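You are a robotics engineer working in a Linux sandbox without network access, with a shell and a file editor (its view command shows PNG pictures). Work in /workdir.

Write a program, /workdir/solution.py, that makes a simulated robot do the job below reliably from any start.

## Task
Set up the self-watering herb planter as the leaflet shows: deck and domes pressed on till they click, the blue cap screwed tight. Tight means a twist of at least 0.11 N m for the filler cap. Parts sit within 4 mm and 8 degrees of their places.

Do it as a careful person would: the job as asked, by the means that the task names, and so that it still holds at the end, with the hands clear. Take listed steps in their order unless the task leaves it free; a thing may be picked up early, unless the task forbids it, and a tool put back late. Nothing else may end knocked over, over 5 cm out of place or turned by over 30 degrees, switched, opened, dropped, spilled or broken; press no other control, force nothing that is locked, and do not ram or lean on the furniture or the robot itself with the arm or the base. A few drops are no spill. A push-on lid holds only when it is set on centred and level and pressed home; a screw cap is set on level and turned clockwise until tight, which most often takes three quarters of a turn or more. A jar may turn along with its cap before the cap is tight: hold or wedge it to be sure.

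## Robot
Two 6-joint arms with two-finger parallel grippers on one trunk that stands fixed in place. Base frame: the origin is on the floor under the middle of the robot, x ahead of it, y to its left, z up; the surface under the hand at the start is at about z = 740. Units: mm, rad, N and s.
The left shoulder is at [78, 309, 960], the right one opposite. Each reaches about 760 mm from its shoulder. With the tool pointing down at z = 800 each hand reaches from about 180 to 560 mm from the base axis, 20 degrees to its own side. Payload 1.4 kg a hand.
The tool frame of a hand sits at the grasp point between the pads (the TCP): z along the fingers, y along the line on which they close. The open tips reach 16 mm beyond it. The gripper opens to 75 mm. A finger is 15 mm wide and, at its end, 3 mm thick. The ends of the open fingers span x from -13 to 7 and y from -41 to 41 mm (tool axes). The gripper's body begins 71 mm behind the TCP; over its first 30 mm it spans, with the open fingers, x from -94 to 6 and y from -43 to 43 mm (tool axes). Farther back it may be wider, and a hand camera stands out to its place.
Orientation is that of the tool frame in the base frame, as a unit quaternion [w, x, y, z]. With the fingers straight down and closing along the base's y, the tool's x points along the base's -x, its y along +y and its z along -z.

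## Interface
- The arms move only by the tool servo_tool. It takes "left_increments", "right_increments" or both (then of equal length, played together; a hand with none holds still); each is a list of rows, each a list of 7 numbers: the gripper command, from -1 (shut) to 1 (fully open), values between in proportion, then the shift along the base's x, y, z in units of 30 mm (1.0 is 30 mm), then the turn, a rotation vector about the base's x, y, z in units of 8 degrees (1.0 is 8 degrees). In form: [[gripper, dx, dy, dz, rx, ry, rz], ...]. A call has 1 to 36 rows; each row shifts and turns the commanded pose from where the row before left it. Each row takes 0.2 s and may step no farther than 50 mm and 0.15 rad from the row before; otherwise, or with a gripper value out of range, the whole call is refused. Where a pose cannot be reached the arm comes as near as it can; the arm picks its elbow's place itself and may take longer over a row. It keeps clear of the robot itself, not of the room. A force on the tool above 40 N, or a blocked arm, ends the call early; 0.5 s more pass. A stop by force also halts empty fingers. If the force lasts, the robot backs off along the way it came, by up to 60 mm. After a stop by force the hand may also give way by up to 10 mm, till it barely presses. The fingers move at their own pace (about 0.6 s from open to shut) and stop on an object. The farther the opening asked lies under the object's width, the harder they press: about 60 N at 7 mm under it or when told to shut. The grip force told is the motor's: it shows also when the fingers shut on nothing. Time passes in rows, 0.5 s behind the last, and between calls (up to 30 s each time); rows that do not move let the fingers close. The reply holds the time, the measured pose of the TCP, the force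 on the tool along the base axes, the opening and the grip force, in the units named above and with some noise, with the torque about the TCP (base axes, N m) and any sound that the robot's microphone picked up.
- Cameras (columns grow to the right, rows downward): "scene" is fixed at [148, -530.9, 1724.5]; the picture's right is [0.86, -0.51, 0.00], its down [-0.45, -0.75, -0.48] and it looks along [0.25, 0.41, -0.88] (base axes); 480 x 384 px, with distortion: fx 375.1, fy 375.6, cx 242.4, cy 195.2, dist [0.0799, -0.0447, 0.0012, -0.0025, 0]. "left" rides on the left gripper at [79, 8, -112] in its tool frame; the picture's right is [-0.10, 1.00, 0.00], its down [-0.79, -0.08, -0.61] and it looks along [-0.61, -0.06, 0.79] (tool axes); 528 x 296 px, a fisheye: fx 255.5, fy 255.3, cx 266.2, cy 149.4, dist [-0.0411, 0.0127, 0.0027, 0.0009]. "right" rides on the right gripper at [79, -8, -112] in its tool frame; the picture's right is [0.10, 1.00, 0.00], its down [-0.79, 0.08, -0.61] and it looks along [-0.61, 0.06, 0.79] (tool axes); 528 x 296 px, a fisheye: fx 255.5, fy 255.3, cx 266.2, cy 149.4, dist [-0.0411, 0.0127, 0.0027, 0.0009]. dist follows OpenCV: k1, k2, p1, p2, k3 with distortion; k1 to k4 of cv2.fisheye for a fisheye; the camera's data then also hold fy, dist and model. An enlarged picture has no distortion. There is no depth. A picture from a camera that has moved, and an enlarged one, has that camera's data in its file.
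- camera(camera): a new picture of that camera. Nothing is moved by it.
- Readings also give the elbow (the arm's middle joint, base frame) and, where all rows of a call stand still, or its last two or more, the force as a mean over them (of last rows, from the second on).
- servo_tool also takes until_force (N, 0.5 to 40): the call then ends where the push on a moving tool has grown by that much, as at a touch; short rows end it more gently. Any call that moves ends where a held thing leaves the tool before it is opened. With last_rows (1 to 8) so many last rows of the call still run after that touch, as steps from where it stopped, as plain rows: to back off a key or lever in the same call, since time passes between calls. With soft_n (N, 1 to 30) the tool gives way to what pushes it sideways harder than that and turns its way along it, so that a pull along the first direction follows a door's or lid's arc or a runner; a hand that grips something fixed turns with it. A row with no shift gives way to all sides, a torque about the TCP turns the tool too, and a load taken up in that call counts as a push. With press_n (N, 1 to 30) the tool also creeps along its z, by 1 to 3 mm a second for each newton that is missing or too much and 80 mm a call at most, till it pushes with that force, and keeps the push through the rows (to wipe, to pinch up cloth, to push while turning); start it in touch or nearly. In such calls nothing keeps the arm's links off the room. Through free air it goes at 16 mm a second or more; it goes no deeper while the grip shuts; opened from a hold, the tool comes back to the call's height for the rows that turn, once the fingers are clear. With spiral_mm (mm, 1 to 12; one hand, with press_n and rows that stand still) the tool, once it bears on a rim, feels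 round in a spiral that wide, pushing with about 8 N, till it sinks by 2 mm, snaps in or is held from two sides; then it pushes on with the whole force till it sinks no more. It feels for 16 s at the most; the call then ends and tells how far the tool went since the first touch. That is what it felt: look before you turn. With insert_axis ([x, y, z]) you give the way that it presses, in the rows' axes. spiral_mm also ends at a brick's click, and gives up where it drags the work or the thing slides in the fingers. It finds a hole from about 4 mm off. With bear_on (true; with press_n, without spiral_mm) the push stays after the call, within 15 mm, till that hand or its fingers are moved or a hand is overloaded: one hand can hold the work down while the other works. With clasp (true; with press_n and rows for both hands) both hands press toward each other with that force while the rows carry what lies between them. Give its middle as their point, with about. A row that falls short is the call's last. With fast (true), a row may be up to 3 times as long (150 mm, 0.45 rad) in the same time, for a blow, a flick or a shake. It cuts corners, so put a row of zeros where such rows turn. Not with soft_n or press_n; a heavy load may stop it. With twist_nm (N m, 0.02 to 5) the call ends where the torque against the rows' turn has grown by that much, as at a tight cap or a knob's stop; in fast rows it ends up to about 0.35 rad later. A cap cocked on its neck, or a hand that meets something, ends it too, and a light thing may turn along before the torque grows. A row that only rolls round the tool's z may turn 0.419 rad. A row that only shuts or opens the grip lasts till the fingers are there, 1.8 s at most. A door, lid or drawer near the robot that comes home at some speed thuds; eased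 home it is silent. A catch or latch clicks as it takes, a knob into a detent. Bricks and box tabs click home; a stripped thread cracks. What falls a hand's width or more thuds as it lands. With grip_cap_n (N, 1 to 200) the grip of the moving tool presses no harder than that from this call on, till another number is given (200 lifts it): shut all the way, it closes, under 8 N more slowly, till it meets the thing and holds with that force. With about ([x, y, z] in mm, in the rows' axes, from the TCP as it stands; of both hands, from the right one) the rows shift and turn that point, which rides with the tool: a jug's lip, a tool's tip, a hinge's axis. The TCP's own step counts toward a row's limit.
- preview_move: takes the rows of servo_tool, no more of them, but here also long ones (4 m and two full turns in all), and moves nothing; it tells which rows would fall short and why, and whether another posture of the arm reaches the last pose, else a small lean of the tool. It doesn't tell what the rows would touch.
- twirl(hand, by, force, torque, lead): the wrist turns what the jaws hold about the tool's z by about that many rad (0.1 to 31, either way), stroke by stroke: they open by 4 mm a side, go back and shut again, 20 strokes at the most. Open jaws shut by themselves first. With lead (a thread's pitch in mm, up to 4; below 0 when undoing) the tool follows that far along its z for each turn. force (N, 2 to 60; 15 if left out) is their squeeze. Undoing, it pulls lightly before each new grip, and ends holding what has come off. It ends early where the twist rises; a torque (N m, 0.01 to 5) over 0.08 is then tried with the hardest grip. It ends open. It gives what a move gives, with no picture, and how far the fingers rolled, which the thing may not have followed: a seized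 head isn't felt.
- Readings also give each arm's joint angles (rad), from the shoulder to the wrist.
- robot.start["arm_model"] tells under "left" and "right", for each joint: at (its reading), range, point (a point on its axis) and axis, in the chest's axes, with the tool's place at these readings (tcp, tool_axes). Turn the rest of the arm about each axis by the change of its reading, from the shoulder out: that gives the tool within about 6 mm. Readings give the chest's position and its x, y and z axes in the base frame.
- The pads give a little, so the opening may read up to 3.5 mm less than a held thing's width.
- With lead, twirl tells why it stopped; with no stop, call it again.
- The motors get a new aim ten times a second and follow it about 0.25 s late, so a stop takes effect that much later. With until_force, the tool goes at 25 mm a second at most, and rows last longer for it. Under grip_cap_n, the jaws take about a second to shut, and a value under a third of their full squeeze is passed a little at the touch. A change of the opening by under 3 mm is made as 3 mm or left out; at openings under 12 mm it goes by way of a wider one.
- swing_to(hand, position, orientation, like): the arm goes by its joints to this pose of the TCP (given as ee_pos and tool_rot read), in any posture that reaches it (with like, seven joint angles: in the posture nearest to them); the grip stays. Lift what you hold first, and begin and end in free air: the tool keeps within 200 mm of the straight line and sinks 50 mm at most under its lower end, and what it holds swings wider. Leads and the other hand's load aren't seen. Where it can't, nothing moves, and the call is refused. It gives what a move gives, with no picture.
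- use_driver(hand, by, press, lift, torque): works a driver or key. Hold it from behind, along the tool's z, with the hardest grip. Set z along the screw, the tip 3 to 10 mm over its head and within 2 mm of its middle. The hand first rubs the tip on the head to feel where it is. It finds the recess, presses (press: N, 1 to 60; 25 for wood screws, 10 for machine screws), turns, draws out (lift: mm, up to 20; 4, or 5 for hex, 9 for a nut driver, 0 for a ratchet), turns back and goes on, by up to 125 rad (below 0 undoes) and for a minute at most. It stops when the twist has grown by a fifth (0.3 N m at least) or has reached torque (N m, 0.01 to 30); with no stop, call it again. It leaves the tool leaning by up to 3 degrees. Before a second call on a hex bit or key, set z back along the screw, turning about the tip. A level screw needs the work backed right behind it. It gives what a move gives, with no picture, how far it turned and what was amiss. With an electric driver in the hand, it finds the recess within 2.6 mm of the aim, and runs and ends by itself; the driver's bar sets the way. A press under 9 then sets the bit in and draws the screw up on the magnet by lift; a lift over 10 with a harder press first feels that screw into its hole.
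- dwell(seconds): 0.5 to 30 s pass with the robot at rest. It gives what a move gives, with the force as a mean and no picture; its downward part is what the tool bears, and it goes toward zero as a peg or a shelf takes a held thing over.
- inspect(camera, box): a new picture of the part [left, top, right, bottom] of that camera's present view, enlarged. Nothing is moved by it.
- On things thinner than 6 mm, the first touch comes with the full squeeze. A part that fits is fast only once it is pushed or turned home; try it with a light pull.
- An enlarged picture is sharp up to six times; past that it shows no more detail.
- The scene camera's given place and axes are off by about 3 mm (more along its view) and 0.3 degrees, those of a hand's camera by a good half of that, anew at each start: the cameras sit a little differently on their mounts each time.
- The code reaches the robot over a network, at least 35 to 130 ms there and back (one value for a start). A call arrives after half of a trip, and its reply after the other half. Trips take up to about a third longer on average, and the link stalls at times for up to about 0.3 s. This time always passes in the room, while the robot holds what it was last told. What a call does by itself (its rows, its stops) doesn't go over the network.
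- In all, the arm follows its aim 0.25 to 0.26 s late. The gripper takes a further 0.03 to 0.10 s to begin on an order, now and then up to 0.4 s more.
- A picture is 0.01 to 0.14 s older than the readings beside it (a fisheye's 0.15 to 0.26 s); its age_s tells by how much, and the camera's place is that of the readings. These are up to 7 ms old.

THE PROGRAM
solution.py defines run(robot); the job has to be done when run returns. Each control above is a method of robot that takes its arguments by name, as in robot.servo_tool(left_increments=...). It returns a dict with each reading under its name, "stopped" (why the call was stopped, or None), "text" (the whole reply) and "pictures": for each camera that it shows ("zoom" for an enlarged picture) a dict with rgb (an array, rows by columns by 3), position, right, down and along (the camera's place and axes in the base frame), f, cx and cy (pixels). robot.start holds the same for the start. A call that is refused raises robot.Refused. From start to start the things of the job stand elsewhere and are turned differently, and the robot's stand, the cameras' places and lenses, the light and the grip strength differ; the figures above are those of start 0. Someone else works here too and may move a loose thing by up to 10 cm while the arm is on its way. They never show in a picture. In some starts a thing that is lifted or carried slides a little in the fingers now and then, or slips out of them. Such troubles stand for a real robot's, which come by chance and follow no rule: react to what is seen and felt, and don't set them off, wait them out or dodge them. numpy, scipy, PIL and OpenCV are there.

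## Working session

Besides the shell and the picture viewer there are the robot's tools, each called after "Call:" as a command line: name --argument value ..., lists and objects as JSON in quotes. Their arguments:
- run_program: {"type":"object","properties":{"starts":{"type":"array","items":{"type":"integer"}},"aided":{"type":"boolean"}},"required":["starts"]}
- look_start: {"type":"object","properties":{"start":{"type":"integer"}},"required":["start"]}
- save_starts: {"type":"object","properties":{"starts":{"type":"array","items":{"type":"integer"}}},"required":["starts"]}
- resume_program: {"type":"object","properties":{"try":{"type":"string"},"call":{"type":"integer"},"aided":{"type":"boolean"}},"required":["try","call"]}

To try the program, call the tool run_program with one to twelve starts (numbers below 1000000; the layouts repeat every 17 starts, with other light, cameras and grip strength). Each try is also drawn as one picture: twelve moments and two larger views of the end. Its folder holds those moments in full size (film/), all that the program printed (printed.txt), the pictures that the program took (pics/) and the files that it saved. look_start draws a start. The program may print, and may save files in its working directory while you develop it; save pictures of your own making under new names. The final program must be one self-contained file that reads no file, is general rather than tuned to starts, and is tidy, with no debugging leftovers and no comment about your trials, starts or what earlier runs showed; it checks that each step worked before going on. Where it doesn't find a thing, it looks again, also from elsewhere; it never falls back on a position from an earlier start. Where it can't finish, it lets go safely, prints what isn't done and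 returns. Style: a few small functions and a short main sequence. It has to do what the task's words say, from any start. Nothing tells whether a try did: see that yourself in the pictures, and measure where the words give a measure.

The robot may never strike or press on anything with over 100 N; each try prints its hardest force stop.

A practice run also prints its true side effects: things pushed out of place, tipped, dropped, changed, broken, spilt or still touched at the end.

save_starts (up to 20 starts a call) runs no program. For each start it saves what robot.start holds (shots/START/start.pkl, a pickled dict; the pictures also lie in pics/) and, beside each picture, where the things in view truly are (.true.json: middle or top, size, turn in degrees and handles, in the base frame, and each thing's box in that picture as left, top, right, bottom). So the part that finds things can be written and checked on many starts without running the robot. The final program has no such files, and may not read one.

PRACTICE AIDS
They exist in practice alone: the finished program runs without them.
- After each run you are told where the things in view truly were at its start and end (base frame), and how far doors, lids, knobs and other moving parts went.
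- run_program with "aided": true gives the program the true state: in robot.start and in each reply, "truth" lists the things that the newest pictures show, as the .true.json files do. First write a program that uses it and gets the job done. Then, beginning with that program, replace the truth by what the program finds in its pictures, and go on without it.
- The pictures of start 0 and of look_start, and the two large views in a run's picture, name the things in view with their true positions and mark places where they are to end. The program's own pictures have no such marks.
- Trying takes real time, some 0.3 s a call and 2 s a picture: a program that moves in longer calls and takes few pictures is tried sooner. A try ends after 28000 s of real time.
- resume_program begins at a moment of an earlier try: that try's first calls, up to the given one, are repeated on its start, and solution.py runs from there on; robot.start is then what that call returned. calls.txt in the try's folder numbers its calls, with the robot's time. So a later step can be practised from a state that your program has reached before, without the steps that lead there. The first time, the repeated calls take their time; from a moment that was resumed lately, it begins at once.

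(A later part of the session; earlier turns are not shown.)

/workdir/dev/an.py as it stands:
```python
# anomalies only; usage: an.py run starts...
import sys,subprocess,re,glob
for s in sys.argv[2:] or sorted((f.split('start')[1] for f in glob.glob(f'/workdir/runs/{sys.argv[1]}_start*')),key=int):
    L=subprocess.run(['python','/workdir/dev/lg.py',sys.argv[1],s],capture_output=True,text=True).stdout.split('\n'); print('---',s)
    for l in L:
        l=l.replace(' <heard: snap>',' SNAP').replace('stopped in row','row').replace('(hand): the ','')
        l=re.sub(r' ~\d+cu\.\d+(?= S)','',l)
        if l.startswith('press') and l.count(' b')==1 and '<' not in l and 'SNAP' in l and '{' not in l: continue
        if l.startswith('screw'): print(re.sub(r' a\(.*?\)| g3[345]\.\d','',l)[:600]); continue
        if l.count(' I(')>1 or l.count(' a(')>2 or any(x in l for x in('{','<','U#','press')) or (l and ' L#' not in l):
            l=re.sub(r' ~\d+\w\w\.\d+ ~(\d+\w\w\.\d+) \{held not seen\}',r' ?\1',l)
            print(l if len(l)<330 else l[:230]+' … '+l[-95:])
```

```bash
cd /workdir && python dev/an.py 018 71 72 74 77 78 79 | cut -c1-400; python dev/st.py 018 | cut -c1-330
```

```text
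--- 71
deck@361,47,740 L-15 w8 >361,47,740 c4.18 a(1,-4,1) g7.7 {way -11.6} h#49(0,1,2,0,1,0) D(1,0,1,1) L#50(0,2,1,0)
deck@361,47,740 L20 w70 >522,18,799 c2.79 a(0,-4,15) a(5,-2,13) a(0,1,2) g69.6 h#56(0,1,2,-1,2,0) O(2,1,22,1) N(0,1,11,0) I(-4,1,2,0) S(-5,1,3,1) O(-4,0,9,1) I(-5,0,2,0) S(-5,0,3,1) O(-5,2,9,0) I(-6,0,4,0) R(-4,1,2,1) S(-5,0,3,1) O(-5,1,8,1) I(-5,0,3,0) S(-5,3,4,1) O(4,-1,14,0) I(3,-4,9,0) R(2,-6,8,1) S(3,-7,8,1)
pellet@736,492,740 L57 w32 >492,376,740 c4.85 ~127pe.53 {find pellet [736. 492. 740.]} {found pellet [734.9 492.3 746.9] 2.42}
pellet@735,492,747 L52 w32 >511,-10,799 c3.76 {find pellet [734.9 492.3 746.9]} {found pellet [738.8 494.9 747.3] 1.11}
dome@528,288,740 L20 w48 >516,61,816 c1.52 ~142do.11 {find dome [528. 288. 740.]} ~143do.03 ~144do.04 ~145do.46 ~146do.47 ~147do.01 {found dome [466.1 296.7 742.1] 0.71}
mint@560,-292,748 R47 w36 >568,54,811 c3.04 a(2,-2,0) g35.0 h#195(-5,1,7,-1,2,0)
mint@553,59,862 R49 w36 >567,59,811 c2.93 h#197(0,0,1,0,1,0) O(-1,-1,18,0) I(0,2,10,0) R(2,4,11,1) S(1,5,12,1) O(-1,2,18,1) I(-1,2,10,1) R(-4,2,4,0) D(-5,2,-4,0) ~204mi.00 ~204mi.00 ~204mi.00 ?204mi.00 S(-3,1,-2,0) L#207(-9,0,0,0)
screw@507,134,817 L20 100/0.07/8.7 100/0.07/6.1 100/0.05/2.4 100/0.04/0.1 100/0.05/-0.2 100/0.05/-1.2 100/0.09/-2.2 99/0.16/-2.5 100/0.1/-3.2 100/0.06/-2.7 100/0.11/-2.0
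--- 72
wick@544,-376,740 R35 w10 >519,73,747 c2.31 a(1,4,0) g9.0 h#23(-1,0,-2,1,0,0) ~24wi.00 ~24wi.40 ~24wi.56 ~24wi.00 O(-7,-2,16,15) I(2,2,12,13) R(3,4,10,1) O(3,4,24,1) I(0,0,11,1) R(-6,1,5,1) D(-8,3,3,1) ~28wi.00 ~28wi.00 ~28wi.00 ? … ,4,-2,1) ~30wi.56 ~30wi.56 ~30wi.44 ~30wi.56 O(21,-4,28,35) I(5,-4,16,31) R(5,-4,16,31) {REACH}
wick@520,72,763 R15 w10 >388,-40,740 c2.56 ~32wi.53 ~32wi.46 h#32(5,1,-2,-5,7,2)
wick@374,-46,789 R22 w10 >388,12,740 c2.58 h#33(0,0,0,0,0,0) D(2,3,0,1) ~34wi.50 U#34(0,0,0,0) {find wick [388.  12. 740.]} {found wick [387.6  15.  748.3] 92.42}
deck@288,40,740 L0 w8 >313,80,740 c15.34 a(0,-1,-1) g7.7 {way -3.0} h#69(-1,0,0,0,0,0) D(-3,3,1,0) L#70(-4,4,1,0)
mint@508,-252,748 R47 w36 >572,69,811 c3.83 a(1,1,2) g35.0 h#182(1,0,2,0,-1,0) O(4,-2,17,2) I(0,-1,1,3) D(-1,-1,0,3) S(1,2,15,3) O(-2,0,18,1) I(-1,0,2,1) D(0,0,0,1) S(0,1,2,1) L#192(0,2,3,0)
thyme@508,-168,748 R35 w36 >564,-1,809 c3.22 a(0,-3,3) a(3,-1,2) g35.0 h#198(-1,1,2,0,0,0) O(4,-3,17,0) I(2,3,17,2) R(4,2,14,1) S(3,4,14,1) O(3,2,23,1) I(-1,1,12,1) R(3,4,17,1) S(9,8,28,5) O(2,3,23,1) I(8,6,13,1) R(7,4,14,2) S(14, … 8,5,40,2) I(4,2,14,1) R(1,0,13,1) S(7,3,19,1) O(-1,2,20,1) I(5,8,14,1) R(6,7,14,2) S(11,8,23,3)
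thyme@569,4,849 R32 w36 >557,-70,811 c3.54 h#220(0,0,0,0,0,0) O(1,0,17,0) I(1,0,14,1) R(4,2,14,2) S(4,4,15,2) O(4,0,20,0) I(-2,2,6,1) D(-2,1,0,1) S(-2,1,2,1) L#230(0,0,2,2)
thyme@559,-71,810 R35 w36 >565,-1,811 c2.32 a(6,0,2) a(8,-2,3) a(1,-1,1) g35.2 h#237(1,-1,0,1,-1,-2) O(2,1,23,0) I(2,3,14,0) R(1,4,14,1) S(2,4,14,1) O(-1,3,17,0) I(5,4,14,1) R(0,3,15,1) S(4,3,19,2) O(0,2,16,0) I(6,4,18,0) R(3,4,14 … ,4,25,2) I(3,2,14,2) R(3,2,14,1) S(6,-1,14,2) O(-1,3,21,0) I(-1,2,13,1) R(7,6,14,2) S(9,4,14,2)
cap@672,-292,740 R47 w35 >512,144,818 c3.42 a(8,-2,-2) a(2,0,1) g33.7 h#295(0,1,2,0,0,0) O(5,-1,15,1) I(5,4,6,3) R(4,3,5,1) S(5,5,6,2) O(-1,2,12,0) I(3,4,6,1) R(1,1,2,1) S(1,0,3,2) L#305(2,0,0,0)
screw@511,144,817 L20 <row 26 torque grew by the> 88/inf/7.3 100/0.03/6.6 100/0.1/5.6 100/0.08/5.0 100/0.09/4.1 100/0.08/3.1 100/0.02/2.4 <row 15 torque grew by the> 41/inf/1.8 99/0.24/1.6 <row 7 torque grew by the > 13/inf/1.5 99/0.23/1.4
--- 74
cup@600,568,740 L41 w40 >563,19,783 c2.11 a(-1,4,-1) g38.7 h#77(-1,-1,-1,1,0,-1) O(1,2,36,0) I(1,-2,24,1) D(14,-3,23,3) ~80cu.30 ~80cu.19 ~80cu.37 ~80cu.30 O(-16,-2,38,24) I(-4,0,20,23) D(-4,0,16,22) O(1,0,34,4) I(0,1,17,5) D(-2,1,1,5) L#85(1,0,1,1)
pellet@408,260,740 L35 w32 >563,21,799 c2.22 ~97pe.05 a(4,0,-2) g0.0
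pellet@409,262,740 L35 w32 >563,21,799 c2.22 ~98pe.15 {find pellet [409.1 262.4 739.8]} ~99pe.03 {found pellet [530.8 330.9 758.4] 94.72}
pellet@531,331,758 L-45 w32 >388,324,740 c4.8 ~101pe.00 {find pellet [530.8 330.9 758.4]} ~102pe.00 ~103pe.22 {found pellet [562.9 318.5 755.3] 78.38}
pellet@563,318,755 L-45 w32 >388,324,740 c4.69 ~105pe.09 {find pellet [562.9 318.5 755.3]} ~106pe.02 ~107pe.12 ~108pe.00 ~109pe.36 ~110pe.41 ~111pe.02 {found pellet [352.8 299.  735.5] 0.57}
mint@552,-248,748 R35 w36 >511,24,810 c1.69 a(5,-1,0) g35.0 h#213(-5,1,9,4,2,2)
mint@500,25,862 R38 w36 >512,22,810 c1.36 h#215(0,0,0,0,0,0) O(3,-2,20,0) I(1,1,10,1) D(2,2,8,1) S(3,3,10,1) O(0,-1,19,1) I(-1,0,5,0) D(-2,0,-5,0) S(-3,1,-2,1) L#225(-10,1,2,1)
cap@732,-180,740 R47 w35 >575,-51,818 c3.72 a(0,7,-2) a(3,-4,0) g0.0
cap@729,-181,745 R47 w35 >575,-51,818 c3.07 a(7,-2,0) a(11,4,2) a(8,-5,1)
cap@730,-182,744 R52 w35 >575,-51,818 c3.57 ~248ca.55 a(2,0,10) ~249ca.50 a(8,-2,1) a(21,-2,-8)
cap@729,-180,744 R47 w35 >575,-51,818 c3.53 a(7,-1,0) a(8,-1,2) a(8,-1,2) g33.0 h#257(4,1,8,0,-2,0)
screw@573,-50,818 R47 79/0.17/7.3 79/0.14/6.9 80/0.07/6.5 79/0.14/5.6 80/0.07/5.1 80/0.06/4.2 80/0.11/3.4 79/0.14/3.0 79/0.16/2.2 79/0.25/0.0 79/0.17/1.5 79/0.18/1.4 79/0.15/1.5
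--- 77
cup@744,148,740 L52 w40 >531,-24,783 c3.89 a(-3,3,0) g38.9 h#64(-2,0,0,1,0,-1) O(2,1,36,1) I(0,0,24,1) D(12,-1,13,2) ~67cu.21 ~67cu.22 ~67cu.34 ~67cu.21 O(-16,-3,40,29) I(-3,0,25,26) R(2,-2,25,1) ~69cu.54 ~69cu.48 ~69cu.54 O(-2,3, … u.25 U#72(0,0,0,0) {find cup [531.1 -21.9 784.3]} ~73cu.05 {found cup [535.8 -23.9 783.9] 0.33}
dome@724,232,740 L47 w48 >535,-22,815 c2.59 a(-1,1,0) g46.6 h#125(7,1,0,0,0,0)
dome@424,480,740 L28 w48 >536,48,815 c1.65 a(6,-1,0) a(6,2,-1) a(2,-1,-1) g47.0 h#157(0,1,-1,0,0,0) O(-1,2,25,0) N(-1,1,10,1) I(0,0,2,1) D(0,0,-1,1) S(1,-1,1,1) L#165(0,0,2,0)
cap@628,-404,740 R28 w35 >546,-162,818 c2.38 ~200ca.00 {find cap [ 628. -404.  740.]} ~201ca.00 {found cap [ 677.2 -462.8  746.1] 1.03}
screw@546,-164,819 R28 79/0.09/6.9 80/0.08/6.6 80/0.09/5.6 79/0.12/4.8 80/-0.01/4.5 80/0.05/3.8 80/0.06/3.1 79/0.12/2.3 79/0.27/1.8 79/0.24/0.6 79/0.22/0.5 78/0.27/0.4 79/0.27/0.6 <row 4 torque grew by the > 1/inf/0.8
--- 78
float@428,-200,740 R20 w6 >487,-71,747 c1.18 a(1,0,0) g5.0 h#38(1,1,-1,0,0,0) O(1,-2,27,1) I(3,0,14,1) D(1,0,-6,1) L#42(0,1,-1,0) {stock behind pellet 1.6 53.2}
pellet@342,-355,742 R0 w32 >284,-300,740 c1.05 a(2,1,0) g30.4 ~61pe.40 h#61(-2,1,14,0,-1,0)
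pellet@286,-298,775 R-1 w32 >284,-300,740 c1.0 h#62(0,0,0,0,0,0) D(-1,0,1,1) L#63(1,-2,0,1) {stock behind pellet 0.7 2.1}
screw@537,-72,819 R35 79/0.08/6.3 79/0.13/6.8 79/0.11/6.2 79/0.1/5.4 79/0.12/5.0 79/0.11/4.3 79/0.11/3.7 79/0.09/2.9 79/0.17/2.2 78/0.29/1.6 79/0.01/1.4 78/0.29/1.6 78/0.27/1.5
--- 79
wick@604,-84,740 R28 w10 >323,-9,752 c3.43 ~2wi.00 a(5,-2,3) ~3wi.00 a(-1,0,-2) g9.0 h#5(-7,0,-5,0,-1,0)
screw@523,-73,818 R35 79/0.14/7.4 80/0.01/6.8 79/0.13/6.4 79/0.11/5.8 79/0.13/5.0 79/0.11/4.0 79/0.1/3.4 79/0.11/2.8 79/0.19/2.2 79/0.12/0.7 79/0.18/0.8 79/0.19/1.4 79/0.14/0.9 79/0.13/1.2
wick tries {1: 35, 2: 1, 4: 1}
   last in [ 1.1 -0.2 10.   1. ] sd [1.  0.4 4.  0.5]
   last down [-0.1 -0.1 -1.8  0.6] sd [0.7 1.  0.9 0.4]
   last left [ 0.4  0.5 -0.3  0.2] sd [0.6 0.3 0.3 0.1]
   jams 67:35(5,-2,9) 72:35(2,2,12) 72:35(-0,0,11) 72:35(4,1,11)
float tries {1: 12}
   last in [ 1.9  0.  14.4  1. ] sd [1.6 0.7 2.1 0.4]
   last down [ 1.  -0.2 -4.5  1.1] sd [0.8 0.7 0.8 0.3]
   last left [ 0.4  0.8 -1.1  0.1] sd [0.7 0.5 0.2 0.1]
dome tries {1: 32, 2: 1, 5: 1}
   last in [1.1 0.1 3.3 1. ] sd [2.1 0.5 3.  0.4]
   last down [ 0.3  0.  -0.5  0.9] sd [0.9 1.  0.3 0.7]
   last seen [ 0.9 -0.1  1.3  0.7] sd [0.7 0.4 0.3 0.4]
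   last left [0.5 0.  1.3 0.2] sd [0.6 0.4 0.3 0.1]
   jams 68:28(13,2,18) 68:35(10,-2,19) 68:35(11,-1,19) 68:35(16,-3,19) 68:35(4,-2,11)
deck tries {1: 11, 5: 1}
   last in [-0.6 -0.5  2.8  0.8] sd [0.8 1.  0.8 0.2]
   last seen [ 0.  -0.6  3.   0.8] sd [0.5 0.7 0.8 0.4]
   last left [0.  0.  0.1 0.1] sd [0.1 0.  0.1 0. ]
   jams 71:20(-4,1,2) 71:20(-5,0,2) 71:20(-6,-0,4) 71:20(-5,-0,3)
cup tries {1: 30, 2: 1, 3: 3, 5: 1}
   last in [ 0.3 -0.1 20.9  1.1] sd [0.9 0.6 4.3 0.6]
   last down [-0.6 -0.2 -0.6  1.1] sd [0.7 0.9 0.6 0.8]
   last left [1.  0.5 0.6 0.4] sd [0.6 0.4 0.3 0.1]
   jams 64:20(1,-0,24) 65:47(2,-1,26) 65:47(-1,2,20) 65:47(2,0,23) 65:47(1,-1,25) 65:47(0,-0,23) 65:47(-1,0,21) 74:41(1,-2,24) 74:41(-4,0,20) 77:52(0,0,24) 77:52(-3,-0,25)
pellet tries {1: 30, 5: 2}
   last in [ 1.9  0.2 18.6  0.9] sd [1.3 0.7 1.8 0.6]
   last down [-0.2  0.2 -5.   1.2] sd [1.  0.7 1.6 0.5]
   last left [ 1.5 -0.1 -1.8  0.2] sd [0.6 0.6 0.3 0.1]
   jams 68:35(9,-1,27) 68:35(4,0,24) 68:35(12,0,27) 68:35(9,-2,27) 68:35(12,2,27) 68:35(6,2,28) 68:35(9,2,27) 68:35(12,-1,28)
marker tries {1: 38, 2: 5, 3: 1, 4: 1, 5: 4}
   last in [-0.4  0.5  8.1  1.4] sd [1.3 1.  4.9 0.6]
   last down [-0.6  0.1 -0.5  0.9] sd [0.7 1.  0.7 0.9]
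   last seen [0.2 0.8 1.5 1.1] sd [0.9 0.7 0.7 1.1]
   last left [0.5 0.8 1.2 0.8] sd [0.6 0.4 0.4 0.4]
cap tries {1: 9, 2: 1}
   last in [ 1.3 -0.2  0.   0.7] sd [0.8 0.8 1.  0.5]
   last seen [1.3 0.5 0.2 0.5] sd [0.1 0.1 0.6 0.3]
   last left [ 2.   0.5 -0.7  0.5] sd [0.4 0.1 0.6 0.1]
   jams 72:47(5,4,6)
```

```bash
cd /workdir && ls && wc -l src/*.py && cat build.sh && cat src/a_base.py src/d_arm.py
```

```text
all.png
build.sh
dev
m.png
mont.py
pics
res.sh
runs
shots
solution.py
src
start0
   91 src/a_base.py
  156 src/b_shapes.py
  230 src/c_vision.py
  256 src/d_arm.py
  132 src/e_find.py
   98 src/f_parts.py
  264 src/g_plan.py
  196 src/h_bench.py
  349 src/i_handle.py
  117 src/z_main.py
 1889 total
#!/bin/sh
# usage: build.sh [probe]   (dev build)
cd /workdir; if [ -n "$1" ]; then cat src/[a-y]*.py dev/trace.py dev/$1.py > solution.py; else cat src/*.py dev/trace.py > solution.py; fi; python -c "import solution"
"""Sets up the self-watering herb planter in the order of its leaflet.

The scene camera tells roughly where the parts are. Every grasp and every fit is then steered by the
hand's own camera, by matching outlines of the parts' known shapes, since the arms' readings are off.
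Poses are 4 x 4 matrices; a part's origin is the middle of its underside. Units: mm, rad, N.
"""
import re
from contextlib import suppress
from functools import cache, cached_property, partial

import cv2
import numpy as np
from scipy.optimize import least_squares
from scipy.spatial import ConvexHull
from scipy.spatial.transform import Rotation
from scipy.stats import theilslopes

TABLE = 740.0
UP = np.array([0.0, 0.0, 1.0])
HANDS = ("left", "right")
norm, inv, rad = np.linalg.norm, np.linalg.inv, np.radians


class Trouble(Exception):
    """A step did not work out."""


class OutOfReach(Trouble):
    """An arm cannot get to a pose."""


class Dropped(Trouble):
    """A part is no longer in the hand."""


# ---------------------------------------------------------------- poses

def turn(vector):
    return cv2.Rodrigues(np.asarray(vector, float))[0]


def turn_vector(matrix):
    return Rotation.from_matrix(matrix).as_rotvec()


def pose(position=(0, 0, 0), axes=None, yaw=0.0):
    result = np.eye(4)
    result[:3, :3] = turn(UP * yaw) if axes is None else axes
    result[:3, 3] = position
    return result


def nudge(six):
    return pose(six[:3], turn(six[3:]))


def apply(frame, points):
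    return np.asarray(points, float) @ frame[:3, :3].T + frame[:3, 3]


def gap(a, b):
    """Shift and turn, in the outer axes, that lead from pose a to pose b."""
    return np.r_[b[:3, 3] - a[:3, 3], turn_vector(b[:3, :3] @ a[:3, :3].T)]


def raised(frame, height):
    return pose(UP * height) @ frame


def levelled(frame, height):
    return pose((*frame[:2, 3], height), yaw=yaw_of(frame))


def turned_about(point, vector):
    return pose(point, turn(vector)) @ pose(-point)


def yaw_of(frame):
    return np.arctan2(frame[1, 0], frame[0, 0])


def lean(a, b):
    """Angle between the z axes of two poses."""
    return np.arccos(np.clip(a[:3, 2] @ b[:3, 2], -1, 1))


def tool_pose(position, heading, tilt):
    """Fingers that point down, lean toward the heading by tilt, and close on a level line."""
    return pose(position, turn(UP * heading) @ turn([0, -tilt, 0]) @ np.diag([-1.0, 1, -1]))




# ---------------------------------------------------------------- arms

UPPER_ARM, FOREARM, WRIST_LINK = 264.05, np.array([-59.9, 245.0]), 74.0
WRIST_TO_TCP = np.array([43.9, 0.0, 166.3])
LOW = np.array([-2.5, -1.45, 0.12, -1.47, -1.45, -1.98])
HIGH = np.array([2.5, 1.98, 2.95, 1.47, 1.45, 1.98])
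STIFFNESS = np.array([80.0, 80, 80, 10, 10, 10])
# In rad of the command: what friction and sag take, and the play that the readings do not show.
FRICTION = np.array([10, 28, 16.5, 18, 18, 20]) / 1000
SAG = np.array([0, -5, -3, -1, 0, 0]) / 1000
PLAY = np.array([2.5, 0.5, 0.5, 2.5, 1.5, 0]) / 1000
OPEN = 75.0


def spin(axis, angles):
    """Poses that are turned about the x, y or z axis by each of the angles."""
    frames = np.tile(np.eye(4), np.shape(angles) + (1, 1))
    i, j = (axis + 1) % 3, (axis + 2) % 3
    frames[..., i, i] = frames[..., j, j] = np.cos(angles)
    frames[..., j, i] = np.sin(angles)
    frames[..., i, j] = -frames[..., j, i]
    return frames


LINKS = ((2, (0, 0, 0)), (1, (20, 0, 0)), (1, (0, 0, UPPER_ARM)), (1, (FOREARM[0], 0, FOREARM[1])),
         (0, (0, 0, WRIST_LINK)), (2, (0, 0, 0)))


def chain(base, joints):
    """The poses of the six joints and of the tool."""
    frames = [base]
    for k, (axis, shift) in enumerate(LINKS):
        frames.append(frames[-1] @ pose(shift) @ spin(axis, joints[..., k]))
    return frames[1:] + [frames[-1] @ pose(WRIST_TO_TCP)]


def jacobian(base, joints, point=None):
    """How each joint shifts and turns the tool, or a point that rides with it."""
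    *frames, tool = chain(base, joints)
    axes = np.array([frame[:3, axis] for frame, (axis, _) in zip(frames, LINKS)])
    return np.vstack([np.cross(axes, (tool[:3, 3] if point is None else point) - np.array(frames)[:, :3, 3]).T, axes.T])


def solve_joints(base, tools):
    """Joint angles for tool poses, elbow up; not a number where the arm is too short."""
    tools = inv(base) @ tools
    wrist = tools[..., :3, 3] - tools[..., :3, :3] @ WRIST_TO_TCP
    first = np.arctan2(wrist[..., 1], wrist[..., 0])
    local = spin(2, -first) @ tools
    pitch = np.arctan2(local[..., 0, 2], local[..., 2, 2]) % (2 * np.pi)
    out = np.hypot(wrist[..., 0], wrist[..., 1]) - 20 - WRIST_LINK * np.sin(pitch)
    up = wrist[..., 2] - WRIST_LINK * np.cos(pitch)
    length = norm(FOREARM)
    cosine = (out ** 2 + up ** 2 - UPPER_ARM ** 2 - length ** 2) / (2 * UPPER_ARM * length)
    bend = np.arccos(np.where(np.abs(cosine) <= 1, cosine, np.nan))
    second = np.arctan2(out, up) - np.arctan2(length * np.sin(bend), UPPER_ARM + length * np.cos(bend))
    third = bend - np.arctan2(*FOREARM)
    return np.stack([first, second, third, pitch - second - third, -np.arcsin(np.clip(local[..., 1, 2], -1, 1)),
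                     np.arctan2(local[..., 1, 0], local[..., 1, 1])], -1)


def eased(count):
    """Shares of a way, row by row, that start softly and end more softly."""
    speed = np.minimum(np.minimum(np.arange(1, count + 1) / 2, np.arange(count, 0, -1) / 4), 1)
    return np.cumsum(speed) / speed.sum()


class Arm:
    """One arm, steered in its joints so that their friction can be allowed for.

    Joint angles and poses are the true ones as far as they are known: the readings plus learned offsets."""

    def __init__(self, robot, side, sounds):
        self.robot, self.side, self.sounds = robot, side, sounds
        self.inward = 1 if side == "right" else -1
        self.base = self.true_base = pose((60, -300 * self.inward, 960))
        self.offsets, self.slack, self.bias = np.zeros(6), np.zeros(6), SAG
        self.friction, self.opening_asked, self.burden, self.holding = FRICTION, OPEN, 0.0, False
        self.read(robot.start)
        self.aim = self.as_read(self.reading)
        self.lens = robot.start["pictures"][side]
        self.mount = self.seen_mount = inv(self.aim) @ camera_pose(self.lens)

    def as_read(self, joints):
        return chain(self.base, joints)[-1]

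    def forward(self, joints):
        return chain(self.true_base, joints)[-1]

    def solve(self, tools):
        """Joint angles for tool poses; not a number where they are out of reach."""
        joints = solve_joints(self.true_base, tools)
        fine = ((joints - self.offsets > LOW) & (joints - self.offsets < HIGH)).all(-1, keepdims=True)
        return np.where(fine, joints, np.nan)

    def around(self, bearing, radius, height, heading=0.0, tilt=0.0):
        """A tool pose told from the shoulder, in degrees that count toward the other arm."""
        bearing, heading = rad(bearing) * self.inward, rad(bearing + heading) * self.inward
        place = self.base[:2, 3] + radius * np.array([np.cos(bearing), np.sin(bearing)])
        return tool_pose((*place, height), heading, rad(tilt))

    @property
    def joints(self):
        return self.reading + self.offsets - self.slack

    @property
    def place(self):
        return self.forward(self.joints)

    @property
    def camera(self):
        return self.place @ self.mount

    def read(self, reply):
        joints = np.delete(reply[self.side + "_joint angles"], 2) - (0, 0, 0, 0, np.pi / 2, 0)
        joints *= (self.inward, 1, 1, 1, self.inward, self.inward)
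        rates = jacobian(self.base, joints)[:3]
        miss = reply[self.side + "_ee_pos"] - self.as_read(joints)[:3, 3]
        self.reading = joints + rates.T @ np.linalg.solve(rates @ rates.T + np.eye(3) * 200 ** 2, miss)
        self.opening, self.reply = reply[self.side + "_opening"], reply

    def send(self, commands, **options):
        """Plays joint commands, one a row; tells whether all of them ran."""
        rows, grip = [], self.opening_asked / OPEN * 2 - 1
        for target in self.as_read(np.array(commands)) if len(commands) else [self.aim]:
            step = gap(self.aim, target)
            parts = int(np.ceil(max(norm(step[:3]) / 49, norm(step[3:]) / 0.148, 1)))
            rows += [[grip, *(step / parts / np.repeat([30, rad(8)], 3)).tolist()]] * parts
            self.aim = target
        for batch in np.array_split(rows, (len(rows) + 35) // 36):
            self.read(self.robot.servo_tool(**{self.side + "_increments": batch.tolist()}, **options))
            text = self.reply["text"]
            trace("sent", self, len(batch))  # DEV
            self.sounds += re.findall(r"\b(snap|pop)\b", text)
            stopped = self.reply["stopped"] or "now the measured one" in text or "out of reach" in text
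            if stopped:
                self.rest()
            if self.holding and self.opening < 2:
                raise Dropped
            if stopped:
                return False
        return True

    def rest(self):
        """Sets the command to where the arm is."""
        self.aim = self.as_read(self.reading)
        x, y, z, w = Rotation.from_matrix(self.aim[:3, :3]).as_quat()
        with suppress(self.robot.Refused):
            self.read(self.robot.swing_to(hand=self.side, position=self.aim[:3, 3].tolist(), orientation=[w, x, y, z]))

    def drag(self, joints):
        """What friction takes of the commands; at the shoulder it grows with the reach."""
        reach = norm(chain(np.eye(4), joints)[4][:2, 3])
        return self.friction + np.eye(6)[1] * (reach - 415) * 6e-5

    def load(self, force, joints):
        """How far the commands have to lie beyond the joints for the fingertips to exert a force."""
        tips = apply(self.forward(joints), (0, 0, 10))
        return force @ jacobian(self.true_base, joints, tips)[:3] / 1000 / STIFFNESS

    def follow(self, path, speeds=40.0, push=0.0, free=True, least=6, **options):
        """Goes through joint angles at speeds in mm a row, and ends pushing down with a force."""
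        path = np.vstack([self.joints, path])
        tools = self.forward(path)
        steps = np.array([gap(a, b) for a, b in zip(tools, tools[1:])])
        effort = np.maximum(norm(steps[:, :3], axis=1), norm(steps[:, 3:], axis=1) * 330) / speeds
        effort = np.r_[0, np.cumsum(np.maximum(effort, np.abs(np.diff(path, axis=0)).max(1) / 0.2) + 1e-6)]
        times = eased(max(least, int(effort[-1] + 3))) * effort[-1]
        course = np.vstack([path[:1], np.stack([np.interp(times, effort, joint) for joint in path.T], 1)])
        way, mark, commands = np.zeros(6), path[0], []
        for k, joints in enumerate(course):
            ahead = course[min(k + (3 if k == 0 else 1), len(course) - 1)] - mark
            moving = (np.abs(ahead) > 0.0015) | (ahead * way > 0)
            way, mark = np.where(moving, np.sign(ahead), way), np.where(moving, joints, mark)
            self.slack = np.where(way == 0, self.slack, way * PLAY)
            still = joints - self.offsets + self.slack + self.bias + self.load(self.burden * UP, joints)
            commands.append(still + way * self.drag(joints))
        last, load = commands[-1], self.load(-push * UP, path[-1])
        ending = [last + load / 2, last + load, last + load] if push else [last, still]
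        done = self.send([(commands[0] + self.reading + self.bias) / 2, *commands, *ending], **options)
        trace("follow", self, path, way, free and done and not push)  # DEV
        if done and free and not push:
            miss = np.clip(path[-1] - self.joints, -0.015, 0.015) * (np.abs(course[-1] - course[-6:][0]) > 0.003)
            self.bias = np.clip(self.bias + 0.2 * miss, SAG - 0.015, SAG + 0.015)
            self.friction = np.clip(self.friction + 0.1 * miss * way, FRICTION * 0.6, FRICTION * 1.6)
        return done

    def line(self, *tools, start=None):
        """Joint angles along straight ways from pose to pose."""
        frames = []
        for a, b in zip((self.place if start is None else start, *tools), tools):
            step = gap(a, b)
            count = int(max(norm(step[:3]) / 10, norm(step[3:]) / 0.05)) + 1
            frames += [pose(a[:3, 3] + step[:3] * u, turn(step[3:] * u) @ a[:3, :3])
                       for u in np.linspace(0, 1, count + 1)[1:]]
        return self.solve(np.array(frames))

    def glide(self, *tools, speed=12.0, **options):
        path = self.line(*tools)
        if np.isnan(path[-1]).any():
            raise OutOfReach(f"the {self.side} arm does not reach")
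        return self.follow(path[~np.isnan(path).any(1)], speed, **options)

    def trim(self, frame, goal, free_way, radius=18.0):
        """Brings a pose that rides with the tool in line with a goal, by the wrist, which is the most exact.

        It may lie off along the free way, and may lean; its yaw counts as a shift at the radius."""
        wanted = np.zeros((3, 6))
        wanted[:2, :3], wanted[2, 5] = np.linalg.svd(free_way[None])[2][1:], radius
        local, before = inv(self.place) @ frame, np.inf
        for _ in range(3):
            frame = self.place @ local
            miss = wanted @ gap(frame, goal)
            if not 0.9 < norm(miss) < before:
                break
            rates, before = wanted @ jacobian(self.true_base, self.joints, frame[:3, 3])[:, 3:], norm(miss)
            step = np.linalg.solve(rates.T @ rates + 200 * np.eye(3), rates.T @ miss)
            self.follow([self.joints + np.r_[0, 0, 0, np.clip(step, -0.05, 0.05)]], least=3)

    def dip(self, frame, goal, depth, radius=18.0):
        """Lowers a pose that rides with the tool to a goal, by the shoulder alone so that it cannot stray.

        From there it goes on straight down by a depth, with the wrist's help."""
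        local = inv(self.place) @ frame
        rates = jacobian(self.true_base, self.joints, frame[:3, 3])[:3]
        self.trim(frame, goal, rates[:, 1], radius)
        entry = self.joints + np.eye(6)[1] * min(goal[2, 3] - 1.5 - (self.place @ local)[2, 3], 0) / rates[2, 1]
        rates = rates * (0, 1, 0, 1, 1, 0)
        step = rates.T @ np.linalg.solve(rates @ rates.T + 40 ** 2 * np.eye(3), -depth * UP)
        self.follow([entry, entry + step], np.array([4, 2.5]), free=False)

    def rub(self, frame, goal, sway):
        """Drags a pose that rides with the tool round a goal under it, in a growing spiral and swaying about its axis."""
        angles, sizes = np.linspace(0, 7 * np.pi, 29), np.linspace(0.25, 1, 29)
        frames = [pose(9 * size * np.array([np.cos(angle), np.sin(angle), 0])) @ goal
                  @ pose(yaw=sway * size * np.sin(1.4 * angle)) for angle, size in zip(angles, sizes)]
        path = self.solve(np.array([*frames, goal, raised(goal, -2.5)]) @ inv(frame) @ self.place)
        if np.isfinite(path).all():
            self.follow(path, np.r_[7 * sizes, 4, 2], free=False)

    def bear(self, force):
        """Pushes for a moment with a force on what the fingertips rest on."""
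        start, load = self.reading + self.bias, self.load(force, self.joints)
        load += np.sign(load) * self.drag(self.joints) * (np.abs(load) > 0.02)
        rows = int(norm(gap(self.as_read(start), self.as_read(start + load))[:3]) / 46) + 1
        ramp = start + np.linspace(0, 1, rows + 1)[:, None] * load
        self.send([*ramp[1:], ramp[-1], ramp[-1], *ramp[-2::-1]])

    def relax(self):
        self.send([self.reading + self.bias + self.load(self.burden * UP, self.joints)])

    def grip(self, opening, force=200):
        self.opening_asked = float(np.clip(opening, 0, OPEN))
        self.send([], grip_cap_n=force)
```

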